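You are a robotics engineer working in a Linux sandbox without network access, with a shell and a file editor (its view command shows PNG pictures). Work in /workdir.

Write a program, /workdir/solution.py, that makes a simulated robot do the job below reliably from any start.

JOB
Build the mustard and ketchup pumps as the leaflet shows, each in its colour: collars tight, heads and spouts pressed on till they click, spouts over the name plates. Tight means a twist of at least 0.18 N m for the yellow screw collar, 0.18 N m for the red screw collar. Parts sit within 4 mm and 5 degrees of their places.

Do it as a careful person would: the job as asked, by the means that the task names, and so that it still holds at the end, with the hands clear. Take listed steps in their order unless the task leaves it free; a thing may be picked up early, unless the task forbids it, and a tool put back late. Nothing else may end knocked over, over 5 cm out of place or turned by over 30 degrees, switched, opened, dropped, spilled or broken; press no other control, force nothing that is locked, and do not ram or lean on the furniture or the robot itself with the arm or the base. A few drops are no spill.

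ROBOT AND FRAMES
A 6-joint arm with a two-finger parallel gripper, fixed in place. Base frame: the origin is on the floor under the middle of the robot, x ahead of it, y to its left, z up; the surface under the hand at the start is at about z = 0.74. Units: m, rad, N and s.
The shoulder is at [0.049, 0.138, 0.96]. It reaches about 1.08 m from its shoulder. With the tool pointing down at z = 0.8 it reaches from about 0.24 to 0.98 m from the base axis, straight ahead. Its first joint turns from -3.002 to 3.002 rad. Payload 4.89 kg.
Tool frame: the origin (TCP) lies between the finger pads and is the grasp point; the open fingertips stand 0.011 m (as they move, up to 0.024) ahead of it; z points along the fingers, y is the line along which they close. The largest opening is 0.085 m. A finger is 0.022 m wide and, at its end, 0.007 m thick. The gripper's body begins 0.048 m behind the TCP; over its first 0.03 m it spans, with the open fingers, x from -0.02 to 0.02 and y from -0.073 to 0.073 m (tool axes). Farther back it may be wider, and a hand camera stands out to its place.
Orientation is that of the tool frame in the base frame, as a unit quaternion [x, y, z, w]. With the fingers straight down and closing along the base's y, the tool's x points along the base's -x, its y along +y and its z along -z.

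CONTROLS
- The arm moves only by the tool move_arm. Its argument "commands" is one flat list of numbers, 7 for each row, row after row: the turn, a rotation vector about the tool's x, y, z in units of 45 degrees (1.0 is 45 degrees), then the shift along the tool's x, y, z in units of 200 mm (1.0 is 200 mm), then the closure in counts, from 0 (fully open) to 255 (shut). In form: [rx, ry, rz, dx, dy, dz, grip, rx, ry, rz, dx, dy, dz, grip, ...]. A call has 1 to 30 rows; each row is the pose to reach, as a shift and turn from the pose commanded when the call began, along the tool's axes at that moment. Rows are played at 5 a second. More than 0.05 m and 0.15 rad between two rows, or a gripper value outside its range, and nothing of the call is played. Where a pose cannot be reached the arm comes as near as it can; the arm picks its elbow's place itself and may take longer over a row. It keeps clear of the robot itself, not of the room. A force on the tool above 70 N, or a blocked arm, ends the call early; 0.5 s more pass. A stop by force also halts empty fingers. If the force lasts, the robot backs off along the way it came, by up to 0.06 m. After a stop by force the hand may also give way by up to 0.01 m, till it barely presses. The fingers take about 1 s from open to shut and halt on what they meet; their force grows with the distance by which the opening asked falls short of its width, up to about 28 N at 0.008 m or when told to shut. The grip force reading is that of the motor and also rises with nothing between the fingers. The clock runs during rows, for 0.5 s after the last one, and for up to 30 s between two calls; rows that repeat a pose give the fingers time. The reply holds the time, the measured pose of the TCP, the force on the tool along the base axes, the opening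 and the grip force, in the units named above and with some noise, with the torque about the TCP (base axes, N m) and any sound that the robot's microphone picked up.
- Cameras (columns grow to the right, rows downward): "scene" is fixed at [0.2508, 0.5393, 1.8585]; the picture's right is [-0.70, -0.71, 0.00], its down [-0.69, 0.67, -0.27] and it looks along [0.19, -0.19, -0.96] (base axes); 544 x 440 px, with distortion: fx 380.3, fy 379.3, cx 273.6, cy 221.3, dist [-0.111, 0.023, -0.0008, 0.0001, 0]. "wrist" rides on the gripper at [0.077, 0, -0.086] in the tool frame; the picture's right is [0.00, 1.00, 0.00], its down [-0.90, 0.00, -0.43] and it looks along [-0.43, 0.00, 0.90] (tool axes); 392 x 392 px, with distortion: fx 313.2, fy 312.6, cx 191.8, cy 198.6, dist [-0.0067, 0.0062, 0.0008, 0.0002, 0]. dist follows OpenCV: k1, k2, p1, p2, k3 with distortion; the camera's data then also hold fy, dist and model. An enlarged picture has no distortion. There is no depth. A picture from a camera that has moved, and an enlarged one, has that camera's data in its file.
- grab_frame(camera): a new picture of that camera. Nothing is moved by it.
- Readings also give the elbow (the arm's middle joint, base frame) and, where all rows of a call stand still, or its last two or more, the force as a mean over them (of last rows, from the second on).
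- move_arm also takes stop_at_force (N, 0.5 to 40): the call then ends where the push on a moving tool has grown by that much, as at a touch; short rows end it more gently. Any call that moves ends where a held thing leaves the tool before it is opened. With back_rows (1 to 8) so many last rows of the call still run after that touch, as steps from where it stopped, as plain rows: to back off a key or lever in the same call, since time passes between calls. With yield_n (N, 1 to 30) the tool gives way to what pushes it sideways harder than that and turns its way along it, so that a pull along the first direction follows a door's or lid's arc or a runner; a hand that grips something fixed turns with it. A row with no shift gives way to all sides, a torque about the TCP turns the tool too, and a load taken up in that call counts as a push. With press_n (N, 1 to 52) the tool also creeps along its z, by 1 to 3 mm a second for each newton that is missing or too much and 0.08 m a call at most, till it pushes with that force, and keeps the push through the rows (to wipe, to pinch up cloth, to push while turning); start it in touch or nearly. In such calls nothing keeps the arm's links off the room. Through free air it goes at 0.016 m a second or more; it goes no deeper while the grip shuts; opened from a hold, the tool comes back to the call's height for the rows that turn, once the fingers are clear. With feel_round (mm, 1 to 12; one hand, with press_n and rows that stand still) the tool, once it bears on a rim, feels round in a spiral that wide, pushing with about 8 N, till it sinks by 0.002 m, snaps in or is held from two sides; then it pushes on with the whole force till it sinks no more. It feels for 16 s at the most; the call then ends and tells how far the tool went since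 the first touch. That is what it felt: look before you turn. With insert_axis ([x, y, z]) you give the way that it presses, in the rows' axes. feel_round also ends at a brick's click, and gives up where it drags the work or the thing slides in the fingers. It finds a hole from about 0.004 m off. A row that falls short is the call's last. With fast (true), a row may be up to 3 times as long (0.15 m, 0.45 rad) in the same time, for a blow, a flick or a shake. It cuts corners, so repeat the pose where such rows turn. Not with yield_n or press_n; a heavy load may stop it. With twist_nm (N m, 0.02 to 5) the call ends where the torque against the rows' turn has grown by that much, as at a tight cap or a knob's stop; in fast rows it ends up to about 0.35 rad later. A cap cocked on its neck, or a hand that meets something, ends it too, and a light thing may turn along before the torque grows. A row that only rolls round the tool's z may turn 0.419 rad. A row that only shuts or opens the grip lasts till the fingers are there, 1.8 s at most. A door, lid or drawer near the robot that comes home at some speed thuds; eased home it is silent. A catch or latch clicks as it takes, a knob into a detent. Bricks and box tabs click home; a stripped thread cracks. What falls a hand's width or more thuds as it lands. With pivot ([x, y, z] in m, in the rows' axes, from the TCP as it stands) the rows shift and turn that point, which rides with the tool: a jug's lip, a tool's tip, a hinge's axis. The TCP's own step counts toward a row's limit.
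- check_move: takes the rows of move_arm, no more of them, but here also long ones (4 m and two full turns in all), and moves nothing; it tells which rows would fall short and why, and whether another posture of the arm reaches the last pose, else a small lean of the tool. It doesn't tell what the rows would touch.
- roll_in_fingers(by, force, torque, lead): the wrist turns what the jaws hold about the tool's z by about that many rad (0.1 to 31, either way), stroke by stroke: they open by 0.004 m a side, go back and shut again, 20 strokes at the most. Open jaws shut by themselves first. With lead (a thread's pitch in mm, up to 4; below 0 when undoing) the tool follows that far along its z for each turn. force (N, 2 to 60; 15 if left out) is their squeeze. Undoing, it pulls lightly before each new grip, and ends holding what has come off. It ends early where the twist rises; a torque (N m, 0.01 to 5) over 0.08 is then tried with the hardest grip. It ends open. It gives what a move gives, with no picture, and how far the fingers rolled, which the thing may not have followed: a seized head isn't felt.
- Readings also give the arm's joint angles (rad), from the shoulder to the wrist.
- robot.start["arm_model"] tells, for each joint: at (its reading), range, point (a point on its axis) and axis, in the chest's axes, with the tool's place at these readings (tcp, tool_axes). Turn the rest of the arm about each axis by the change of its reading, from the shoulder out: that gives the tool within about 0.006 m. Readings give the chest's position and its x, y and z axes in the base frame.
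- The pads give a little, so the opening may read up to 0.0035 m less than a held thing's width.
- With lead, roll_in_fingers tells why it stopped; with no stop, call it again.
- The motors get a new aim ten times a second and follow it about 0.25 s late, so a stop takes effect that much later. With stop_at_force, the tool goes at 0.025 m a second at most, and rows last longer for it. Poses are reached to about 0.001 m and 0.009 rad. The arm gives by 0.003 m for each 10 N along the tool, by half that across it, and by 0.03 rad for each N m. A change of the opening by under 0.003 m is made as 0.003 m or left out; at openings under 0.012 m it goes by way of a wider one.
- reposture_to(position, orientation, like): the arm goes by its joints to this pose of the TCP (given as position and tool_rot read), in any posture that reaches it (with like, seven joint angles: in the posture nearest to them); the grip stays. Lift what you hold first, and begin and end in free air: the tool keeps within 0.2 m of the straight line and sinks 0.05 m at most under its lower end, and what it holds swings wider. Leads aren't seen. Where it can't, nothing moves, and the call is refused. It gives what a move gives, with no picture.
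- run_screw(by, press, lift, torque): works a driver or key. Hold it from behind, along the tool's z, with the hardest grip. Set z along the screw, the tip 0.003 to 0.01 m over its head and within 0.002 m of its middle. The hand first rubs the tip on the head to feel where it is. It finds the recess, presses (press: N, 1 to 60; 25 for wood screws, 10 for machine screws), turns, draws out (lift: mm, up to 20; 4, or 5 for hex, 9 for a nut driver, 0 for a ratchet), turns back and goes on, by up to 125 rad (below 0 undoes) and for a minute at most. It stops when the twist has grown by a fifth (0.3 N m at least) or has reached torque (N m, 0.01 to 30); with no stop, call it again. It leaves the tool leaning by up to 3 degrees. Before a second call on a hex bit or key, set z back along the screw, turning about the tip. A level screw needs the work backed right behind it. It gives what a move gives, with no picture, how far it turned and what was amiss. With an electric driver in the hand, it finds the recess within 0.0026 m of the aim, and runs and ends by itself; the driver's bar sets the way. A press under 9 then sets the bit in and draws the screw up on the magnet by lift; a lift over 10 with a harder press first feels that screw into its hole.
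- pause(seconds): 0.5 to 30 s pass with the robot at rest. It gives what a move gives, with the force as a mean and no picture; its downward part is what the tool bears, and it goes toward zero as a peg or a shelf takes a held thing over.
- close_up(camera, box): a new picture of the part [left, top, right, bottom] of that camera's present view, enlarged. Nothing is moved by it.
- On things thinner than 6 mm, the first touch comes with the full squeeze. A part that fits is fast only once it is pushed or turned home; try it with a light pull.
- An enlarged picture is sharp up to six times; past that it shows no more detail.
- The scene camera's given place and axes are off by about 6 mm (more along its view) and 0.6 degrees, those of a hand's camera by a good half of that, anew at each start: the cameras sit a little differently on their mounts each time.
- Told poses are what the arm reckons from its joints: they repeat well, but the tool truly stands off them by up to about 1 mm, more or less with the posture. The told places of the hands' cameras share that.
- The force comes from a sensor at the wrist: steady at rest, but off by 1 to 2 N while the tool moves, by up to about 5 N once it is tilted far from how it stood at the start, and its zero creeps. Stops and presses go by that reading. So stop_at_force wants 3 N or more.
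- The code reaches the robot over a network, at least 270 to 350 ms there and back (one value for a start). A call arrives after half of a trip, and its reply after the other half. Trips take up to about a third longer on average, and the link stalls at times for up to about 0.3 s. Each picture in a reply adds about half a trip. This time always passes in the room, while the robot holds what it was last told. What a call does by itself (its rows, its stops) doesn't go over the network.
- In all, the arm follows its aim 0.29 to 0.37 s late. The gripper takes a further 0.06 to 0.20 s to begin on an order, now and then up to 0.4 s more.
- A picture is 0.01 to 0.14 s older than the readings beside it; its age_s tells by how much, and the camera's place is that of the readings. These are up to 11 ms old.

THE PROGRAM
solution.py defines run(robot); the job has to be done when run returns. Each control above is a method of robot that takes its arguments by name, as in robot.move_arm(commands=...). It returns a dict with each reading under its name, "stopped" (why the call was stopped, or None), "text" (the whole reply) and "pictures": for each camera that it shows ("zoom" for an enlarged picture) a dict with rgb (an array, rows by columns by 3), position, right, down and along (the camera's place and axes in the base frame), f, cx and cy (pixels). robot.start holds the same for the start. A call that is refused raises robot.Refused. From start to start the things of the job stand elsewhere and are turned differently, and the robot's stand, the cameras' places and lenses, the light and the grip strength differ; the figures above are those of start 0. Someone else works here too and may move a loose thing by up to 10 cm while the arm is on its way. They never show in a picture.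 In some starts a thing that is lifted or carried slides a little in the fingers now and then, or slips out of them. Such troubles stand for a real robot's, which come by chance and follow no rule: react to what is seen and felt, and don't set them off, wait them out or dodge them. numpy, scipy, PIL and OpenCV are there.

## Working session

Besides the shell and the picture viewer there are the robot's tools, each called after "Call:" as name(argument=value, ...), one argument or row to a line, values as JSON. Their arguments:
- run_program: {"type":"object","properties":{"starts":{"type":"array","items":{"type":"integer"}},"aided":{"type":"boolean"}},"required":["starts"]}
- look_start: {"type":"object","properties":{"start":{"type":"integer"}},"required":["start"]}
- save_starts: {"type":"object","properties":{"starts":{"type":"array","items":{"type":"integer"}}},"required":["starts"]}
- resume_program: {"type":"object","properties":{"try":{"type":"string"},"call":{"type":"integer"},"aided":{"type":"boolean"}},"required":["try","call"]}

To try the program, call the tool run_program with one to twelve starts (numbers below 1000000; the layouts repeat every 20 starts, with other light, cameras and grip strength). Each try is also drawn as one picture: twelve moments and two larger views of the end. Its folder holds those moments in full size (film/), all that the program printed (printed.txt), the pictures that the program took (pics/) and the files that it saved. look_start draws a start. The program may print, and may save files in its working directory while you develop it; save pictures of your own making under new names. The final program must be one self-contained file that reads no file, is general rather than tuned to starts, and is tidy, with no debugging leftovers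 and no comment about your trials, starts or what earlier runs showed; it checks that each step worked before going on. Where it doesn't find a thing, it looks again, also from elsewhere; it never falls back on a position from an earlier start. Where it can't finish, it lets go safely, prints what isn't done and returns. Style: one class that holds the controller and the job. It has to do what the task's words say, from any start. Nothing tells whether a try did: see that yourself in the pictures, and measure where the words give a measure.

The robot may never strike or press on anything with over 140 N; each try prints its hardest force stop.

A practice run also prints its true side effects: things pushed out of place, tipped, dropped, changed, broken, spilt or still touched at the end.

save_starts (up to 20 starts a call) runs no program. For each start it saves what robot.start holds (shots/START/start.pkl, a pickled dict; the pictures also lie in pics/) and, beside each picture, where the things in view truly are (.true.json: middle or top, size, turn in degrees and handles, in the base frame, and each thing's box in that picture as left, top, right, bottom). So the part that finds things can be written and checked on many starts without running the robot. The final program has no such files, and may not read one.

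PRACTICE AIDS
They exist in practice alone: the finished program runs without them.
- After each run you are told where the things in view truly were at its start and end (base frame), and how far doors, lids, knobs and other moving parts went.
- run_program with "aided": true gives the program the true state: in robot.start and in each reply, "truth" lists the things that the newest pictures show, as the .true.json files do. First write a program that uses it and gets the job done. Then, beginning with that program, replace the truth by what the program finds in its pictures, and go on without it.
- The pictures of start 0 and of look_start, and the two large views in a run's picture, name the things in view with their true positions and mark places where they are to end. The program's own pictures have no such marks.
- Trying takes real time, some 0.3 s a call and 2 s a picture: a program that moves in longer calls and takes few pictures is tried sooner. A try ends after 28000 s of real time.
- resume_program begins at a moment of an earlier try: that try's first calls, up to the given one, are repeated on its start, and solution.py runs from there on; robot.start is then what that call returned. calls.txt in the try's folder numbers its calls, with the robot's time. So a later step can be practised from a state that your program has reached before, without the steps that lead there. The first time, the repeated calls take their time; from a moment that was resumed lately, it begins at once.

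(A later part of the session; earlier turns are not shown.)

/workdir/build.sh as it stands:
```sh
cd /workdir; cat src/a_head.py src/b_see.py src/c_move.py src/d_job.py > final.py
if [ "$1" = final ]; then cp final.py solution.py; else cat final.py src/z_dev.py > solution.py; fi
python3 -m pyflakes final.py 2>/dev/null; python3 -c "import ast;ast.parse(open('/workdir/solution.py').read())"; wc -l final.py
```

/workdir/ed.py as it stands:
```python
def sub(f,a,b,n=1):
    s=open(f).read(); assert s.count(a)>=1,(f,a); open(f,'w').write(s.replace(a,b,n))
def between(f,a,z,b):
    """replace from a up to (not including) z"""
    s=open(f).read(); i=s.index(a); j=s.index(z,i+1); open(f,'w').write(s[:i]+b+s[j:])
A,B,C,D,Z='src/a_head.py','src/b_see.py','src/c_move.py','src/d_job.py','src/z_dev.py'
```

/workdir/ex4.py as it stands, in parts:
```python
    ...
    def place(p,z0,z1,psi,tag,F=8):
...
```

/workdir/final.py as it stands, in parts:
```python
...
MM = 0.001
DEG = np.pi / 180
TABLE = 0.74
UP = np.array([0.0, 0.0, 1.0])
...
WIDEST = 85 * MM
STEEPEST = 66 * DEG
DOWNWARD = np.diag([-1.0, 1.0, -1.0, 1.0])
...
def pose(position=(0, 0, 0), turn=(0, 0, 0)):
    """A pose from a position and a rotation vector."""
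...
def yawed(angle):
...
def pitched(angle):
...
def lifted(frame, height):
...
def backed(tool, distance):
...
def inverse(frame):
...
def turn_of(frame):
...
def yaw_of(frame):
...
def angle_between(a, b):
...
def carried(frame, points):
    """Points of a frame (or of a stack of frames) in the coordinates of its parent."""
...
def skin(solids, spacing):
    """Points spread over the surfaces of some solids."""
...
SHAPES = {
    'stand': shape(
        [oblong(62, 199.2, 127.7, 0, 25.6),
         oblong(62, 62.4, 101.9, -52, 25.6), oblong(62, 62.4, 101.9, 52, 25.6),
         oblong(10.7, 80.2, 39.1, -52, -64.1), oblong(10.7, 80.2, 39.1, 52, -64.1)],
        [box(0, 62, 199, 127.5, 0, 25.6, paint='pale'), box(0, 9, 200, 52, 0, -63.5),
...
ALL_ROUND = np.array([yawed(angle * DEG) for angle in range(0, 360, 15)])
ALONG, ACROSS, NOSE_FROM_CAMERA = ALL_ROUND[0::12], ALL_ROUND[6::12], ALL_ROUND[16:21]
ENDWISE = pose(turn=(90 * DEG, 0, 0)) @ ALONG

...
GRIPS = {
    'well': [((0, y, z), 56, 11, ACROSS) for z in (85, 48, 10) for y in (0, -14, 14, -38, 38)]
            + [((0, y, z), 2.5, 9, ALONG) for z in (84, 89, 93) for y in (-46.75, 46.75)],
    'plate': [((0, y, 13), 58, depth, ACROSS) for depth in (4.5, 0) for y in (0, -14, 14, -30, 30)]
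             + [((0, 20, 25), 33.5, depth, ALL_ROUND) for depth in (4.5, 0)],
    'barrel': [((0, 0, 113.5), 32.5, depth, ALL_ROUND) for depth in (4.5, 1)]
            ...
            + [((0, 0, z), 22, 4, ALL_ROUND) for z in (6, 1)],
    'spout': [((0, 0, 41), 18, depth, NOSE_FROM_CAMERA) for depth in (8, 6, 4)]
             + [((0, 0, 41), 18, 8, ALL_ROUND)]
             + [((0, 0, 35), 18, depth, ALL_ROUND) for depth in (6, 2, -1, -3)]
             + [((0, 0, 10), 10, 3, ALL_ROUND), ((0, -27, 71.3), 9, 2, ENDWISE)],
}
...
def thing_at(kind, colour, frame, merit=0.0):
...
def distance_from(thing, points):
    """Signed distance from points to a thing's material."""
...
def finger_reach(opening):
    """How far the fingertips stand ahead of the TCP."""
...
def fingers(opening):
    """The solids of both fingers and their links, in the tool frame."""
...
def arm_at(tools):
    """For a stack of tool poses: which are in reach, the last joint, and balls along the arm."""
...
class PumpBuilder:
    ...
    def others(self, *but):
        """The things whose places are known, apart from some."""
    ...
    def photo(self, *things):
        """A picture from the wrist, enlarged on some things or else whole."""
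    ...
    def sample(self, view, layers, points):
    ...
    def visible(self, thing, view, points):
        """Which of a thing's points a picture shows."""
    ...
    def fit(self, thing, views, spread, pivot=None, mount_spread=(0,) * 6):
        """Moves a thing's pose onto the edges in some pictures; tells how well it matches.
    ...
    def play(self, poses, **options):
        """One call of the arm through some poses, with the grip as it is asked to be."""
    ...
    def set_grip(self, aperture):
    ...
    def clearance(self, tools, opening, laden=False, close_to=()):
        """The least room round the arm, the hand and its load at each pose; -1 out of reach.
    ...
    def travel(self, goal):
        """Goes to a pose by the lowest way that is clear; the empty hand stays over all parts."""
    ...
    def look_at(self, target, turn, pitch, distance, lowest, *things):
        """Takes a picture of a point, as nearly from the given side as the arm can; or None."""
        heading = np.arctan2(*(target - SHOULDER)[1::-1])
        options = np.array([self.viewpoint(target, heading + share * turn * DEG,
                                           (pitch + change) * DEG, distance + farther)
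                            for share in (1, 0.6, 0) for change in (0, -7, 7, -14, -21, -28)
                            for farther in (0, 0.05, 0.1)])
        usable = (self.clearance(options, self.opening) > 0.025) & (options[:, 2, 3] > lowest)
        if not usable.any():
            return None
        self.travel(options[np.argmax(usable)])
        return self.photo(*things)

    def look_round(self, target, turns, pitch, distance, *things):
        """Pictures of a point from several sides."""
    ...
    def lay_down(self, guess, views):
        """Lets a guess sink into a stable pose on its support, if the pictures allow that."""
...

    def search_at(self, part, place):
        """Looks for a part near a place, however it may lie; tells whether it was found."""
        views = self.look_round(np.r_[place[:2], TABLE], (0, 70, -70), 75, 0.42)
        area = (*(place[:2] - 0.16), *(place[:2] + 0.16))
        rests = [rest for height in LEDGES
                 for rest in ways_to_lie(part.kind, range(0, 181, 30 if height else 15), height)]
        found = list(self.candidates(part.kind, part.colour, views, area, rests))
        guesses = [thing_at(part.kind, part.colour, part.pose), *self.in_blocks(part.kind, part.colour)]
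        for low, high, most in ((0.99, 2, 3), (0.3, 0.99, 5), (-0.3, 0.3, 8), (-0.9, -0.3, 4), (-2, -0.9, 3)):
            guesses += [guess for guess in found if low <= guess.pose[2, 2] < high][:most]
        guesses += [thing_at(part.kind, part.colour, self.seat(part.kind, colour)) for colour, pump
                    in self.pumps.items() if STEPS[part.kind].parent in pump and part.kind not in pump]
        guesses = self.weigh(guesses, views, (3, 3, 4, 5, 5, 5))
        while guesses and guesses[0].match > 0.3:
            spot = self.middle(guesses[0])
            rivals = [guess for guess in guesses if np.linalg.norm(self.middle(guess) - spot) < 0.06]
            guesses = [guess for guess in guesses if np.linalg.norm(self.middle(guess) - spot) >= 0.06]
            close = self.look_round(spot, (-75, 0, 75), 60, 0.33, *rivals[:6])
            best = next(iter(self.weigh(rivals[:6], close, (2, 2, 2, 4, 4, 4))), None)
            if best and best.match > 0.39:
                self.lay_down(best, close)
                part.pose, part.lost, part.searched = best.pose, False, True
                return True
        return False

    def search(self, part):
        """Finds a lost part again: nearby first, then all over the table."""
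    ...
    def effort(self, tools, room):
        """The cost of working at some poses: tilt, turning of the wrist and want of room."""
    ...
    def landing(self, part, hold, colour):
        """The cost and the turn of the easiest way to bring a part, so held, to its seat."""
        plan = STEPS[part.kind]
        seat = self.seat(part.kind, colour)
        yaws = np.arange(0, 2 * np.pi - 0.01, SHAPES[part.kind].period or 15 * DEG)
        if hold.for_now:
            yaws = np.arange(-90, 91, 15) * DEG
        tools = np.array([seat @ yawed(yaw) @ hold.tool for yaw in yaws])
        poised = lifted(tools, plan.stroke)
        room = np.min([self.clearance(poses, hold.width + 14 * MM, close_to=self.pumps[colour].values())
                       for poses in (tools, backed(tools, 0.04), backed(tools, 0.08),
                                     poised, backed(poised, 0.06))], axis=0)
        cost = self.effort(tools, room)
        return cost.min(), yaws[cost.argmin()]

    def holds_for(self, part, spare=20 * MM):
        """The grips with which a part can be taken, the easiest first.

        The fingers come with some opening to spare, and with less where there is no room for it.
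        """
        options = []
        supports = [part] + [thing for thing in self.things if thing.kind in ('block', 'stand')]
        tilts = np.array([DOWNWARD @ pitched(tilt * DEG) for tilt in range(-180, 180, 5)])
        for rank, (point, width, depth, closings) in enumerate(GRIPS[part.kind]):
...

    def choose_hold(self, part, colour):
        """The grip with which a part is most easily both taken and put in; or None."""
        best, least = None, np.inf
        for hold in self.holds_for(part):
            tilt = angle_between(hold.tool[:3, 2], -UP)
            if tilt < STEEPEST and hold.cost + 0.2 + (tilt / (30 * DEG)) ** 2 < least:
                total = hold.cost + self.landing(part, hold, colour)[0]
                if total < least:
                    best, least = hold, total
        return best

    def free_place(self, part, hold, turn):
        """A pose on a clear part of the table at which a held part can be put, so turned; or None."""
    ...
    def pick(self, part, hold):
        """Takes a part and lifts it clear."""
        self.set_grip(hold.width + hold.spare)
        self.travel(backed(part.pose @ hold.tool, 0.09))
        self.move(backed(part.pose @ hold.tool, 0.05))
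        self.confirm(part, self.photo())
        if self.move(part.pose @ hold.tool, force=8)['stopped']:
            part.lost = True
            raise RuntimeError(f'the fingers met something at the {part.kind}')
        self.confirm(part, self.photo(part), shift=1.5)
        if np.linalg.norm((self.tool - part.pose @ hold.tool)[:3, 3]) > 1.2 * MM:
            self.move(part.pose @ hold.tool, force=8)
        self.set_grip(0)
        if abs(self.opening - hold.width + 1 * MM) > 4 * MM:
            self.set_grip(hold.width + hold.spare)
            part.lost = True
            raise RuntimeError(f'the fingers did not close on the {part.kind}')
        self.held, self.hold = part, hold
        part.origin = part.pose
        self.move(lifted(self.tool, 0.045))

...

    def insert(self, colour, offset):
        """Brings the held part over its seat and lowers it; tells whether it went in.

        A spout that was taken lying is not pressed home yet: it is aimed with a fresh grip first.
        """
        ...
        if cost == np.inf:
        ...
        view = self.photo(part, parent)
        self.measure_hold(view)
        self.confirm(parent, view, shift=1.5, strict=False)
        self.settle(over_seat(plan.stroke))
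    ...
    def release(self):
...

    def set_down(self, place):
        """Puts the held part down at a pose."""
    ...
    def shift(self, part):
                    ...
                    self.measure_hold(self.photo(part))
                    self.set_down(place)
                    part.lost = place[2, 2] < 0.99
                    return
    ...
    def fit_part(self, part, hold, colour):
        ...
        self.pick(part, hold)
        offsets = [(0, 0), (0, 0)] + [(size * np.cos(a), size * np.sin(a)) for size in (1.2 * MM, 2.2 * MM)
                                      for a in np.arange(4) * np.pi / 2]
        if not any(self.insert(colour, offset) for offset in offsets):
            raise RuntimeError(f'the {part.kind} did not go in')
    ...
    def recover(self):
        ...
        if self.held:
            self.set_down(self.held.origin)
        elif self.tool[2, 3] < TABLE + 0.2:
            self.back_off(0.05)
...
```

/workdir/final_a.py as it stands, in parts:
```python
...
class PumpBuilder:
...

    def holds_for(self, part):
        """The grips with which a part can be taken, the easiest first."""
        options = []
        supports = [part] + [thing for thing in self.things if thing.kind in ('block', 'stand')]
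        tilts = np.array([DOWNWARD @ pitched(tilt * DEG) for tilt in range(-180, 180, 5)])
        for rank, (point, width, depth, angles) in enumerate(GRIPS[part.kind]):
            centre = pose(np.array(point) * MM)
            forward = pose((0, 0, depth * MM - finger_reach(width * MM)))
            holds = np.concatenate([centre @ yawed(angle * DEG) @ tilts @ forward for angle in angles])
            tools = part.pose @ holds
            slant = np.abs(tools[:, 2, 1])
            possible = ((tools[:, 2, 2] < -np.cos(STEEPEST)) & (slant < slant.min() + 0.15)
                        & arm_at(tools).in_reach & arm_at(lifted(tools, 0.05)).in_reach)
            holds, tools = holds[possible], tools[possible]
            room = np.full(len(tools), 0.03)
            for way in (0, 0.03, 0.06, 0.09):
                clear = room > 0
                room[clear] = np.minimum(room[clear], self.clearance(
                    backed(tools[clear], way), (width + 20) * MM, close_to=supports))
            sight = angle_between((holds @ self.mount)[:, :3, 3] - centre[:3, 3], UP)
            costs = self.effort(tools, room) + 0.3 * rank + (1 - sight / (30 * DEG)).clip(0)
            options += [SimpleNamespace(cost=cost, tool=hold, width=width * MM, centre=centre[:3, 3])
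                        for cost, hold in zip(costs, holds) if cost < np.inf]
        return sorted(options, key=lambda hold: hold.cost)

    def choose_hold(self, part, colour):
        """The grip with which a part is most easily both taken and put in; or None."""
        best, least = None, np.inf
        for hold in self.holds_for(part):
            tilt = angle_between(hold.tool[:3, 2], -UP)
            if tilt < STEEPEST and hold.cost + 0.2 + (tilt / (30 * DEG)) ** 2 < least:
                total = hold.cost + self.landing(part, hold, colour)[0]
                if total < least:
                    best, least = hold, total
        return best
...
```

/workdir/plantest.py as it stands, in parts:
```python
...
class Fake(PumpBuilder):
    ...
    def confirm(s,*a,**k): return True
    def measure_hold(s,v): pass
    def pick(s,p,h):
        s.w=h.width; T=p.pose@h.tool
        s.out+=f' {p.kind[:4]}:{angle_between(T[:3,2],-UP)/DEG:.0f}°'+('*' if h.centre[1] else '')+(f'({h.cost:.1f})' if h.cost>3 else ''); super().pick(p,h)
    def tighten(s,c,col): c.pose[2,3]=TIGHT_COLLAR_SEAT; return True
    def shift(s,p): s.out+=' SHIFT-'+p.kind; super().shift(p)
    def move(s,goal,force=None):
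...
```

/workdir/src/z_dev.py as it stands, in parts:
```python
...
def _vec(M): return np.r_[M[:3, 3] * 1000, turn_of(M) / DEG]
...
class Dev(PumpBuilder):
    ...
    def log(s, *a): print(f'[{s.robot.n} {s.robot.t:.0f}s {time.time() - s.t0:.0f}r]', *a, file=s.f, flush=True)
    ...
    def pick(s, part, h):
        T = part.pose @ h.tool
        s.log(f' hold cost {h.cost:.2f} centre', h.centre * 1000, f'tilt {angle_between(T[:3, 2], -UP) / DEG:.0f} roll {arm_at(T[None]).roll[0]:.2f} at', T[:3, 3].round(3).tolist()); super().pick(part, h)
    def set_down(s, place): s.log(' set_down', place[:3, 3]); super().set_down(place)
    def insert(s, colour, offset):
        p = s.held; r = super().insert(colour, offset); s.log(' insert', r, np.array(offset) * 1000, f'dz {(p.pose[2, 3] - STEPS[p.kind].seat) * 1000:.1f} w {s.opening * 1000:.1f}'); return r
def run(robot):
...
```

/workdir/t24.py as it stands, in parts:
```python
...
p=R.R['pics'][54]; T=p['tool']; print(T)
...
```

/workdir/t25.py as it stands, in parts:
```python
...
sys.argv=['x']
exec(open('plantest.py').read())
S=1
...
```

```bash
cd /workdir && cat > e8.py <<'E'
from ed import *
sub(A,"ALONG, ACROSS, NOSE_FROM_CAMERA = ALL_ROUND[0::12], ALL_ROUND[6::12], ALL_ROUND[16:21]\n",
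"""ALONG, ACROSS = ALL_ROUND[0::12], ALL_ROUND[6::12]
NOSE_FROM_CAMERA, NOSE_BESIDE_CAMERA = ALL_ROUND[17:20], ALL_ROUND[[5, 7]]
""")
sub(A,"""    'spout': [((0, 0, 41), 18, depth, NOSE_FROM_CAMERA) for depth in (8, 6, 4)]
             + [((0, 0, 41), 18, 8, ALL_ROUND)]
             + [((0, 0, 35), 18, depth, ALL_ROUND) for depth in (6, 2, -1, -3)]
             + [((0, 0, 10), 10, 3, ALL_ROUND), ((0, -27, 71.3), 9, 2, ENDWISE)],""",
"""    'spout': [((0, 0, 41), 18, depth, closings)
              for closings in (NOSE_FROM_CAMERA, NOSE_BESIDE_CAMERA) for depth in (8, 6, 4)]
             + [((0, 0, 10), 10, 3, ALL_ROUND), ((0, -27, 71.3), 9, 2, ENDWISE)]
             + [((0, 0, 35), 18, depth, ALL_ROUND) for depth in (6, 2, -1, -3)],""")
sub(C,"usable = (self.clearance(options, self.opening) > 0.025)","usable = (self.clearance(options, WIDEST) > 0.025)")
sub(C,"        self.travel(options[np.argmax(usable)])\n","        self.travel(options[np.argmax(usable)])\n        if self.aperture < WIDEST:\n            self.set_grip(WIDEST)\n")
sub(D,"    def search_at(self",'''    def find_mouth(self, well, views):
        """Turns a lying well's pose to the side that is open: the closed ones mirror the green table."""
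        def warmth(frame, points):
            guess, points = thing_at('well', None, frame), carried(frame, points * MM)
            colours = np.vstack([self.sample(view, view.image, points)[self.visible(guess, view, points)]
                                 for view in views])
            return np.median(colours[:, 0] / colours[:, 1].clip(1)) if len(colours) > 30 else None

        mouth = np.array([(x, y, 95) for x in range(-18, 19, 6) for y in range(-36, 37, 8)])
        middle = pose(self.middle(well))
        frames = [middle @ yawed(angle * DEG) @ inverse(middle) @ well.pose
                  for angle in range(0, 360, 90 if abs(well.pose[2, 0]) > 0.9 else 180)]
        neutral = warmth(well.pose, SHAPES['well'].skin[carried(well.pose, SHAPES['well'].skin)[:, 2]
                                                         > 2 * middle[2, 3] - TABLE - 3 * MM] / MM) or 1
        well.pose = max(frames, key=lambda frame: warmth(frame, mouth) or neutral)

    def search_at(self''')
sub(D,"                self.lay_down(best, close)\n","""                self.lay_down(best, close)
                if part.kind == 'well' and abs(best.pose[2, 2]) < 0.1:
                    self.find_mouth(best, views + close)
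""")
sub(D,"""        if hold.for_now:
            yaws = np.arange(-90, 91, 15) * DEG
""","""        if hold.for_now:
            yaws = np.arange(-45, 46, 15) * DEG
""")
sub(D,"        cost = self.effort(tools, room)\n        return cost.min(), yaws","        cost = self.effort(tools, room) + 3 * hold.for_now * np.abs(yaws)\n        return cost.min(), yaws")
between(D,"    def holds_for(","    def choose_hold",'''    def holds_for(self, part):
        """The grips with which a part can be taken, the easiest first.

        The fingers come with some opening to spare, and with less where there is no room for it.
        """
        options = []
        supports = [part] + [thing for thing in self.things if thing.kind in ('block', 'stand')]
        tilts = np.array([DOWNWARD @ pitched(tilt * DEG) for tilt in range(-180, 180, 5)])
        for_now = part.kind == 'spout' and part.pose[2, 2] < 0.9
        for rank, (point, width, depth, closings) in enumerate(GRIPS[part.kind]):
            centre, width = np.array(point) * MM, width * MM
            forward = pose((0, 0, depth * MM - finger_reach(width)))
            holds = np.concatenate([pose(centre) @ closing @ tilts @ forward for closing in closings])
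            tools = part.pose @ holds
            slant = np.abs(tools[:, 2, 1])
            holds = holds[(tools[:, 2, 2] < -np.cos(STEEPEST)) & (slant < min(slant.min() + 0.15, 0.7))
                          & arm_at(backed(tools, 0.11)).in_reach & arm_at(lifted(tools, 0.05)).in_reach]
            shut = carried(part.pose @ holds, skin(fingers(width), 8 * MM))
            holds = holds[distance_from(part, shut).min(axis=1) > -1.2 * MM]
            for spare, penalty in ((20 * MM, 0), (8 * MM, 3)):
                tools, room = part.pose @ holds, np.full(len(holds), 0.03)
                for way in (0, 0.03, 0.06, 0.09):
                    clear = room > 0
                    room[clear] = np.minimum(room[clear], self.clearance(
                        backed(tools[clear], way), width + spare, close_to=supports))
                sight = angle_between((holds @ self.mount)[:, :3, 3] - centre, UP)
                costs = self.effort(tools, room) + penalty + 0.3 * rank + (1 - sight / (30 * DEG)).clip(0)
                options += [SimpleNamespace(cost=cost, tool=hold, width=width, spare=spare,
                                            centre=centre, for_now=for_now)
                            for cost, hold in zip(costs, holds) if cost < np.inf]
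                holds = holds[costs == np.inf]
        return sorted(options, key=lambda hold: hold.cost)

''')
between(D,"    def measure_hold(","    def insert(",'''    def measure_hold(self, view, enough=0.52):
        """Finds how the part sits in the fingers, allowing for more slide till the match is enough."""
        part = self.held
        pivot = self.tool.copy()
        pivot[:3, 3] = carried(part.pose, self.hold.centre[None])[0]
        fits = []
        for spread in ((1.5, 0.7, 1.5, 0.7, 2, 2), (5, 1, 5, 1, 8, 2), (8, 1, 8, 3, 16, 3)):
            part.pose = self.tool @ inverse(self.hold.as_taken)
            fits.append((self.fit(part, [view], spread, pivot) - 0.03 * len(fits), part.pose))
            if fits[-1][0] > enough:
                break
        match, frame = max(fits, key=lambda fit: fit[0])
        if match < 0.33:
            raise RuntimeError(f'the {part.kind} is not seen in the fingers')
        part.pose, self.hold.tool = frame, inverse(frame) @ self.tool

''')
sub(D,"        part.origin = part.pose\n","        hold.as_taken, hold.origin = hold.tool, part.pose\n")
sub(D,"    def insert(self, colour, offset):","    def insert(self, colour, offset, enough):")
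sub(D,"        self.measure_hold(view)\n        self.confirm(parent","        self.measure_hold(view, enough)\n        self.confirm(parent")
sub(D,"""        offsets = [(0, 0), (0, 0)] + [(size * np.cos(a), size * np.sin(a)) for size in (1.2 * MM, 2.2 * MM)
                                      for a in np.arange(4) * np.pi / 2]
        if not any(self.insert(colour, offset) for offset in offsets):""","""        offsets = [(0, 0)] + [(size * np.cos(angle), size * np.sin(angle))
                              for size in (1.5 * MM, 3 * MM) for angle in np.arange(4) * np.pi / 2]
        if not any(self.insert(colour, offset, enough) for offset in offsets for enough in (0.52, 0.36)):""")
between(D,"    def set_down(","    def shift(",'''    def lower_to(self, place):
        """Brings the held part down to a pose; tells whether it got there."""
        tool = place @ self.hold.tool
        self.travel(lifted(tool, 0.045))
        self.move(lifted(tool, -8 * MM), force=6)
        return self.tool[2, 3] < tool[2, 3] + 10 * MM

    def put_back(self):
        """Puts the held part back where it was taken, or else on a clear part of the table."""
        part = self.held
        if not self.lower_to(self.hold.origin):
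            self.move(lifted(self.tool, 0.03))
            for turn in (pose(turn=turn_of(part.pose)), pose(turn=45 * DEG * self.hold.tool[:3, 1])):
                if (place := self.free_place(part, self.hold, turn)) is not None:
                    self.lower_to(place)
                    break
            part.lost = True
        self.release()

''')
sub(D,"                    self.set_down(place)\n","                    self.lower_to(place)\n                    self.release()\n")
sub(D,"            self.set_down(self.held.origin)\n","            self.put_back()\n")
sub(Z,"    def set_down(s, place): s.log(' set_down', place[:3, 3]); super().set_down(place)","    def lower_to(s, place): s.log(' set_down', place[:3, 3]); return super().lower_to(place)")
sub(Z,"    def insert(s, colour, offset):\n        p = s.held; r = super().insert(colour, offset)","    def insert(s, colour, offset, enough):\n        p = s.held; r = super().insert(colour, offset, enough)")
sub(Z,"""f'tilt {angle_between(T[:3, 2], -UP) / DEG:.0f} roll""","""f'yaw {yaw_of(h.tool) / DEG:.0f} spare {h.spare * 1000:.0f} tilt {angle_between(T[:3, 2], -UP) / DEG:.0f} roll""")
sub('plantest.py',"def measure_hold(s,v): pass","def measure_hold(s,*v): pass")
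sub('plantest.py',"+('*' if h.centre[1] else '')","+('*' if h.centre[1] else '')+(f'y{yaw_of(h.tool)/DEG:.0f}z{h.tool[2,3]*1000:.0f}' if p.kind=='spout' else '')")
E
python3 e8.py && sh build.sh && (python3 plantest.py 4 9 2 > p1.txt 2>&1 & python3 plantest.py 7 3 8 > p2.txt 2>&1; wait; cat p1.txt p2.txt | cut -c1-230)
```

```text
1428 final.py
4 12 215 1041 83s  well:0° well:0° plat:5° plat:0°*(3.5) barr:10° barr:0° plun:0° plun:0° coll:0° coll:0° head:0° head:0° spou:5°y75z57 spou:5°y105z57
9 12 198 922 56s  well:0° well:0° plat:10° plat:0° barr:0° barr:5° plun:5° plun:0° coll:0° coll:0° head:10° spou:5°y75z57 spou:5°y105z57
2 12 219 1084 55s  well:0° well:10° plat:0° plat:0° barr:0° barr:0° plun:0° plun:0° coll:5° coll:0° head:0° head:0° spou:5°y90z57 spou:5°y90z57
7 12 206 988 62s  well:0° well:0° plat:0° plat:0°*(3.5) barr:5° barr:0° plun:10° plun:5° coll:0° coll:0° head:0° head:15° spou:15°y-75z57 spou:5°y105z57
3 12 212 1063 60s  well:0° well:0° plat:0° plat:0° barr:15° barr:0° plun:0° plun:0° coll:0° coll:0° head:0° head:0° spou:5°y90z57 spou:5°y90z57
8 12 224 1112 49s  well:0° well:0° SHIFT-plate plat:30°*(4.3) plat:0° plat:0° barr:0° barr:5° plun:10° plun:0° coll:0° coll:0° head:0° head:0° spou:15°y90z57 spou:5°y90z57
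```

```bash
cd /workdir && cat > ex12.py <<'E'
class Ex(Dev):
    """practice experiment: lying well (pinch, drag), spout yaw"""
    def lay(s, part, incline, ok=lambda h: True):
        holds = [h for h in s.holds_for(part) if ok(h)]
        options = [(hold, pose(turn=angle * DEG * hold.tool[:3, 1])) for hold in holds for angle in {incline, -incline} if abs(hold.tool[2, 1]) < 0.5]
        options = [(hold.cost + (tilt / (30 * DEG)) ** 2, hold, turn) for hold, turn in options if (tilt := angle_between((turn @ hold.tool)[:3, 2], -UP)) < STEEPEST]
        for _, hold, turn in sorted(options, key=lambda option: option[0])[:60]:
            if (place := s.free_place(part, hold, turn)) is not None:
                s.log('NOTE lay', part.kind, incline); s.pick(part, hold); s.measure_hold(s.photo(part)); s.lower_to(place); s.release(); part.lost = True; s.search(part); return
        s.log('NOTE cannot lay')
    def steps_left(s): return [(k, c) for k, c in super().steps_left() if k in ('well', 'plate', 'spout')]
    def tr(s, part, tag):
        s.photo(); L = [u for u in s.robot.truth if u['name'].endswith(part.kind)]
        u = min(L, key=lambda u: np.linalg.norm(u['centre'] - s.middle(part))) if L else None
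        s.log('NOTE', tag, u and (u['centre'], u['yaw'], u['tilt']), [t['yaw'] for t in s.robot.truth if t['name'].endswith('plate') or t['name'].endswith('stand')], 'tool', _vec(s.tool)[:3], round(yaw_of(s.tool) / DEG, 1))
    def drag_test(s, part):
        s.set_grip(WIDEST); mid = s.middle(part); a = np.arctan2(part.pose[1, 2], part.pose[0, 2]) + np.pi / 4
        tools = np.array([pose((mid[0], mid[1], TABLE + .056 + .011), (0, 0, a + k * np.pi / 2)) @ DOWNWARD for k in range(4)]); T = tools[np.abs(arm_at(tools).roll).argmin()]
        s.travel(lifted(T, .03)); s.move(lifted(T, -.006), force=4); s.tr(part, 'touch')
        for f, d, turn in ((4, .03, 0), (10, -.03, 0), (4, 0, 45), (12, 0, -45), (25, 0, 30)):
            s.play(np.array([s.tool] * 5), press_n=f); T = s.tool; s.aim = s.tool
            r = s.play(np.array([pose((0, d * k, 0)) @ T @ yawed(turn * DEG * k) for k in np.linspace(0, 1, 13)[1:]]), press_n=f); s.aim = s.tool
            s.tr(part, f'drag {f} {d} {turn} F {r["contact_force"]} M {r["wrist_torque"]}')
        s.move(lifted(s.tool, .05)); part.lost = True
    def move(s, goal, force=None):
        if force == 26: s.tr(s.held, 'in hole')
        r = super().move(goal, force)
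        if force == 26: s.tr(s.held, 'pressed')
        return r
    def advance(s, kind, colour):
        if (kind, colour) not in s.chosen:
            for t in s.things:
                if t.lost: s.search(t)
            part = s.chosen[kind, colour] = max([t for t in s.others(*s.chosen.values()) if t.kind == kind and t.colour in (None, colour)], key=lambda t: t.pose[1, 3])
            if (kind, colour) == ('well', 'yellow'):
                s.lay(part, 70, lambda h: h.width < .005)
                if abs(part.pose[2, 0]) > .9: s.drag_test(part)
            if (kind, colour) == ('spout', 'red'): GRIPS['spout'][:3] = []
        super().advance(kind, colour); part = s.chosen[kind, colour]
        if kind == 'spout' and kind in s.pumps[colour]:
            s.tr(part, 'released'); h = s.holds_for(part)[0]; s.set_grip(h.width + h.spare); T = part.pose @ h.tool; s.travel(backed(T, .06)); s.move(T, force=8); s.set_grip(0); s.tr(part, 'gripped')
            for k in (0, 4):
                r = s.play(np.array([part.pose @ yawed(a * DEG) @ h.tool for a in (k + 1, k + 2, k + 3, k + 4, k + 4)])); s.tr(part, f"twist {k + 4} {r['wrist_torque']}")
            s.set_grip(h.width + 14 * MM); s.move(backed(s.tool, .08)); s.tr(part, 'after twist')
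def run(robot):
    d = Ex(robot)
    try: d.run()
    except Exception: d.log(traceback.format_exc()); print(traceback.format_exc()[-600:])
    finally: d.log('END'); pickle.dump(dict(pics=d.pics, rec=d.rec), open('rec.pkl', 'wb'))
E
cat final.py src/z_dev.py ex12.py > solution.py; python3 -m pyflakes solution.py
```

```text
python3.13: No module named pyflakes
```

Call:
run_program(
  starts=[4,5,9,13],
  aided=true,
)

```text
start 4: the program ran to its end; ended at 764 s after 366 calls; force stops 0; side effects: none; picture: runs/029_start4/film.png
truly, at the start (base frame, m): pump stand middle [0.646, 0.129, 0.771], turned -90.0 degrees; sauce well middle [0.621, 0.357, 0.787], turned -125.0 degrees; yellow pump plate middle [0.459, 0.197, 0.755], turned 75.0 degrees; pump barrel middle [0.796, 0.573, 0.799], turned -110.0 degrees; yellow plunger middle [0.747, 0.4, 0.822], turned -93.0 degrees; sauce well middle [0.638, -0.179, 0.787], turned 9.0 degrees; red pump plate middle [0.454, 0.102, 0.755], turned 82.0 degrees; pump barrel middle [0.778, 0.065, 0.799], turned 144.0 degrees; red plunger middle [0.778, -0.11, 0.822], turned -86.0 degrees; yellow screw collar middle [0.696, 0.623, 0.752], turned 122.0 degrees; yellow pump head middle [0.391, 0.341, 0.753], turned -95.0 degrees; yellow spout middle [0.726, 0.481, 0.788], turned -93.0 degrees; red screw collar middle [0.469, 0.0, 0.752], turned -38.0 degrees; red pump head middle [0.429, -0.072, 0.753], turned -80.0 degrees; red spout middle [0.759, -0.192, 0.788], turned -86.0 degrees; drying block middle [0.778, -0.11, 0.757], turned -86.0 degrees
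truly, at the end (base frame, m): pump stand middle [0.646, 0.129, 0.771], turned -90.0 degrees; sauce well middle [0.672, 0.181, 0.797], turned -89.0 degrees; yellow pump plate middle [0.672, 0.181, 0.852], turned -88.0 degrees; pump barrel middle [0.796, 0.573, 0.799], turned -110.0 degrees; yellow plunger middle [0.747, 0.4, 0.822], turned -93.0 degrees; sauce well middle [0.671, 0.077, 0.797], turned 91.0 degrees; red pump plate middle [0.671, 0.076, 0.852], turned -89.0 degrees; pump barrel middle [0.778, 0.065, 0.799], turned 144.0 degrees; red plunger middle [0.778, -0.11, 0.822], turned -86.0 degrees; yellow screw collar middle [0.696, 0.623, 0.752], turned 122.0 degrees; yellow pump head middle [0.391, 0.341, 0.753], turned -95.0 degrees; yellow spout middle [0.616, 0.177, 0.869], turned -86.0 degrees; red screw collar middle [0.469, 0.0, 0.752], turned -38.0 degrees; red pump head middle [0.429, -0.072, 0.753], turned -80.0 degrees; red spout middle [0.615, 0.072, 0.869], turned -83.0 degrees; pump leaflet middle [0.934, 0.154, 0.873], turned -90.0 degrees
yellow well: the arm did not get there (stopped in row 2: the held thing left the tool; the commanded pose is now the measured one)
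red plate: the plate was lost: it slipped out of the fingers
Both pumps are built.

start 5: the program ran to its end; ended at 816 s after 397 calls; force stops 0; side effects: none; picture: runs/029_start5/film.png
truly, at the start (base frame, m): pump stand middle [0.473, 0.299, 0.771], turned -19.0 degrees; sauce well middle [0.607, 0.654, 0.787], turned 124.0 degrees; yellow pump plate middle [0.387, 0.573, 0.755], turned 36.0 degrees; pump barrel middle [0.625, 0.117, 0.799], turned 105.0 degrees; yellow plunger middle [0.734, 0.437, 0.822], turned -94.0 degrees; sauce well middle [0.676, 0.217, 0.787], turned 10.0 degrees; red pump plate middle [0.375, -0.066, 0.755], turned 70.0 degrees; pump barrel middle [0.493, 0.066, 0.799], turned 11.0 degrees; red plunger middle [0.733, -0.047, 0.822], turned -93.0 degrees; yellow screw collar middle [0.606, 0.532, 0.752], turned -27.0 degrees; yellow pump head middle [0.483, 0.519, 0.753], turned -29.0 degrees; yellow spout middle [0.715, 0.518, 0.788], turned -94.0 degrees; red pump head middle [0.528, -0.058, 0.753], turned -58.0 degrees; red spout middle [0.704, -0.125, 0.788], turned -93.0 degrees; drying block middle [0.733, -0.047, 0.757], turned -93.0 degrees
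truly, at the end (base frame, m): pump stand middle [0.473, 0.299, 0.771], turned -19.0 degrees; sauce well middle [0.431, 0.34, 0.797], turned -19.0 degrees; yellow pump plate middle [0.43, 0.339, 0.852], turned -19.0 degrees; pump barrel middle [0.625, 0.117, 0.799], turned 105.0 degrees; yellow plunger middle [0.734, 0.436, 0.822], turned -94.0 degrees; sauce well middle [0.531, 0.306, 0.797], turned 162.0 degrees; red pump plate middle [0.53, 0.306, 0.852], turned -18.0 degrees; pump barrel middle [0.493, 0.066, 0.799], turned 11.0 degrees; red plunger middle [0.733, -0.047, 0.822], turned -93.0 degrees; yellow screw collar middle [0.606, 0.532, 0.752], turned -27.0 degrees; yellow pump head middle [0.483, 0.519, 0.753], turned -29.0 degrees; yellow spout middle [0.415, 0.287, 0.869], turned -12.0 degrees; red screw collar middle [0.449, -0.248, 0.752], turned 49.0 degrees; red spout middle [0.515, 0.251, 0.869], turned -12.0 degrees; drying block middle [0.734, 0.436, 0.757], turned -93.0 degrees; pump leaflet middle [0.896, 0.214, 0.873], turned -92.0 degrees
yellow well: the arm did not get there (stopped in row 2: the held thing left the tool; the commanded pose is now the measured one)
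yellow well: the well is not where it was expected
yellow well: the well is not where it was expected
Both pumps are built.

start 9: the program ran to its end; ended at 889 s after 451 calls; force stops 0; side effects: none; picture: runs/029_start9/film.png
truly, at the start (base frame, m): pump stand middle [0.763, 0.14, 0.771], turned -90.0 degrees; sauce well middle [0.572, 0.331, 0.787], turned 8.0 degrees; yellow pump plate middle [0.817, 0.563, 0.755], turned -80.0 degrees; pump barrel middle [0.897, 0.073, 0.799], turned 83.0 degrees; yellow plunger middle [0.851, 0.379, 0.822], turned -90.0 degrees; sauce well middle [0.574, 0.059, 0.787], turned 65.0 degrees; red pump plate middle [0.558, -0.113, 0.755], turned -17.0 degrees; pump barrel middle [0.935, -0.266, 0.799], turned 65.0 degrees; red plunger middle [0.811, -0.173, 0.822], turned -83.0 degrees; yellow screw collar middle [0.694, 0.354, 0.752], turned 175.0 degrees; yellow spout middle [0.826, 0.459, 0.788], turned -90.0 degrees; red screw collar middle [0.695, -0.032, 0.752], turned -139.0 degrees; red pump head middle [0.765, -0.002, 0.753], turned 6.0 degrees; red spout middle [0.797, -0.256, 0.788], turned -83.0 degrees; drying block middle [0.851, 0.379, 0.757], turned -90.0 degrees
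truly, at the end (base frame, m): pump stand middle [0.763, 0.14, 0.771], turned -90.0 degrees; sauce well middle [0.788, 0.193, 0.797], turned -90.0 degrees; yellow pump plate middle [0.789, 0.193, 0.852], turned -90.0 degrees; pump barrel middle [0.897, 0.073, 0.799], turned 83.0 degrees; yellow plunger middle [0.851, 0.379, 0.822], turned -90.0 degrees; sauce well middle [0.787, 0.088, 0.797], turned 90.0 degrees; red pump plate middle [0.787, 0.089, 0.852], turned -90.0 degrees; pump barrel middle [0.935, -0.266, 0.799], turned 65.0 degrees; red plunger middle [0.811, -0.173, 0.822], turned -83.0 degrees; yellow screw collar middle [0.694, 0.354, 0.752], turned 175.0 degrees; yellow pump head middle [0.488, 0.544, 0.753], turned -180.0 degrees; yellow spout middle [0.734, 0.191, 0.869], turned -83.0 degrees; red screw collar middle [0.695, -0.032, 0.752], turned -139.0 degrees; red pump head middle [0.765, -0.002, 0.753], turned 6.0 degrees; red spout middle [0.731, 0.087, 0.869], turned -87.0 degrees; pump leaflet middle [1.033, 0.122, 0.873], turned -91.0 degrees
yellow plate: the plate is not where it was expected
Both pumps are built.

start 13: the program ran to its end; ended at 642 s after 328 calls; force stops 0; side effects: none; picture: runs/029_start13/film.png
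truly, at the start (base frame, m): pump stand middle [0.567, 0.277, 0.771], turned 178.0 degrees; sauce well middle [0.497, 0.452, 0.787], turned -120.0 degrees; yellow pump plate middle [0.622, 0.453, 0.755], turned 176.0 degrees; pump barrel middle [0.743, 0.326, 0.799], turned -165.0 degrees; yellow plunger middle [0.826, 0.504, 0.822], turned -80.0 degrees; sauce well middle [0.52, 0.08, 0.787], turned -162.0 degrees; red pump plate middle [0.644, 0.027, 0.755], turned 125.0 degrees; pump barrel middle [0.875, 0.035, 0.799], turned 3.0 degrees; red plunger middle [0.788, 0.043, 0.822], turned -95.0 degrees; yellow screw collar middle [0.515, 0.73, 0.752], turned 170.0 degrees; yellow pump head middle [0.524, 0.572, 0.753], turned 157.0 degrees; yellow spout middle [0.788, 0.579, 0.788], turned -80.0 degrees; red screw collar middle [0.751, -0.144, 0.752], turned -94.0 degrees; red pump head middle [0.552, -0.109, 0.753], turned 91.0 degrees; red spout middle [0.757, -0.035, 0.788], turned -95.0 degrees
truly, at the end (base frame, m): pump stand middle [0.567, 0.277, 0.771], turned 178.0 degrees; sauce well middle [0.618, 0.249, 0.797], turned 178.0 degrees; yellow pump plate middle [0.619, 0.249, 0.852], turned 178.0 degrees; pump barrel middle [0.743, 0.326, 0.799], turned -165.0 degrees; yellow plunger middle [0.826, 0.505, 0.822], turned -80.0 degrees; sauce well middle [0.514, 0.253, 0.797], turned 179.0 degrees; red pump plate middle [0.514, 0.253, 0.852], turned 180.0 degrees; pump barrel middle [0.875, 0.035, 0.799], turned 3.0 degrees; yellow screw collar middle [0.515, 0.73, 0.752], turned 170.0 degrees; yellow pump head middle [0.524, 0.572, 0.753], turned 157.0 degrees; yellow spout middle [0.619, 0.305, 0.869], turned -178.0 degrees; red screw collar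 middle [0.751, -0.144, 0.752], turned -94.0 degrees; red pump head middle [0.552, -0.109, 0.753], turned 91.0 degrees; red spout middle [0.512, 0.308, 0.869], turned -174.0 degrees
yellow well: the arm did not get there (stopped in row 2: the held thing left the tool; the commanded pose is now the measured one)
Both pumps are built.
```

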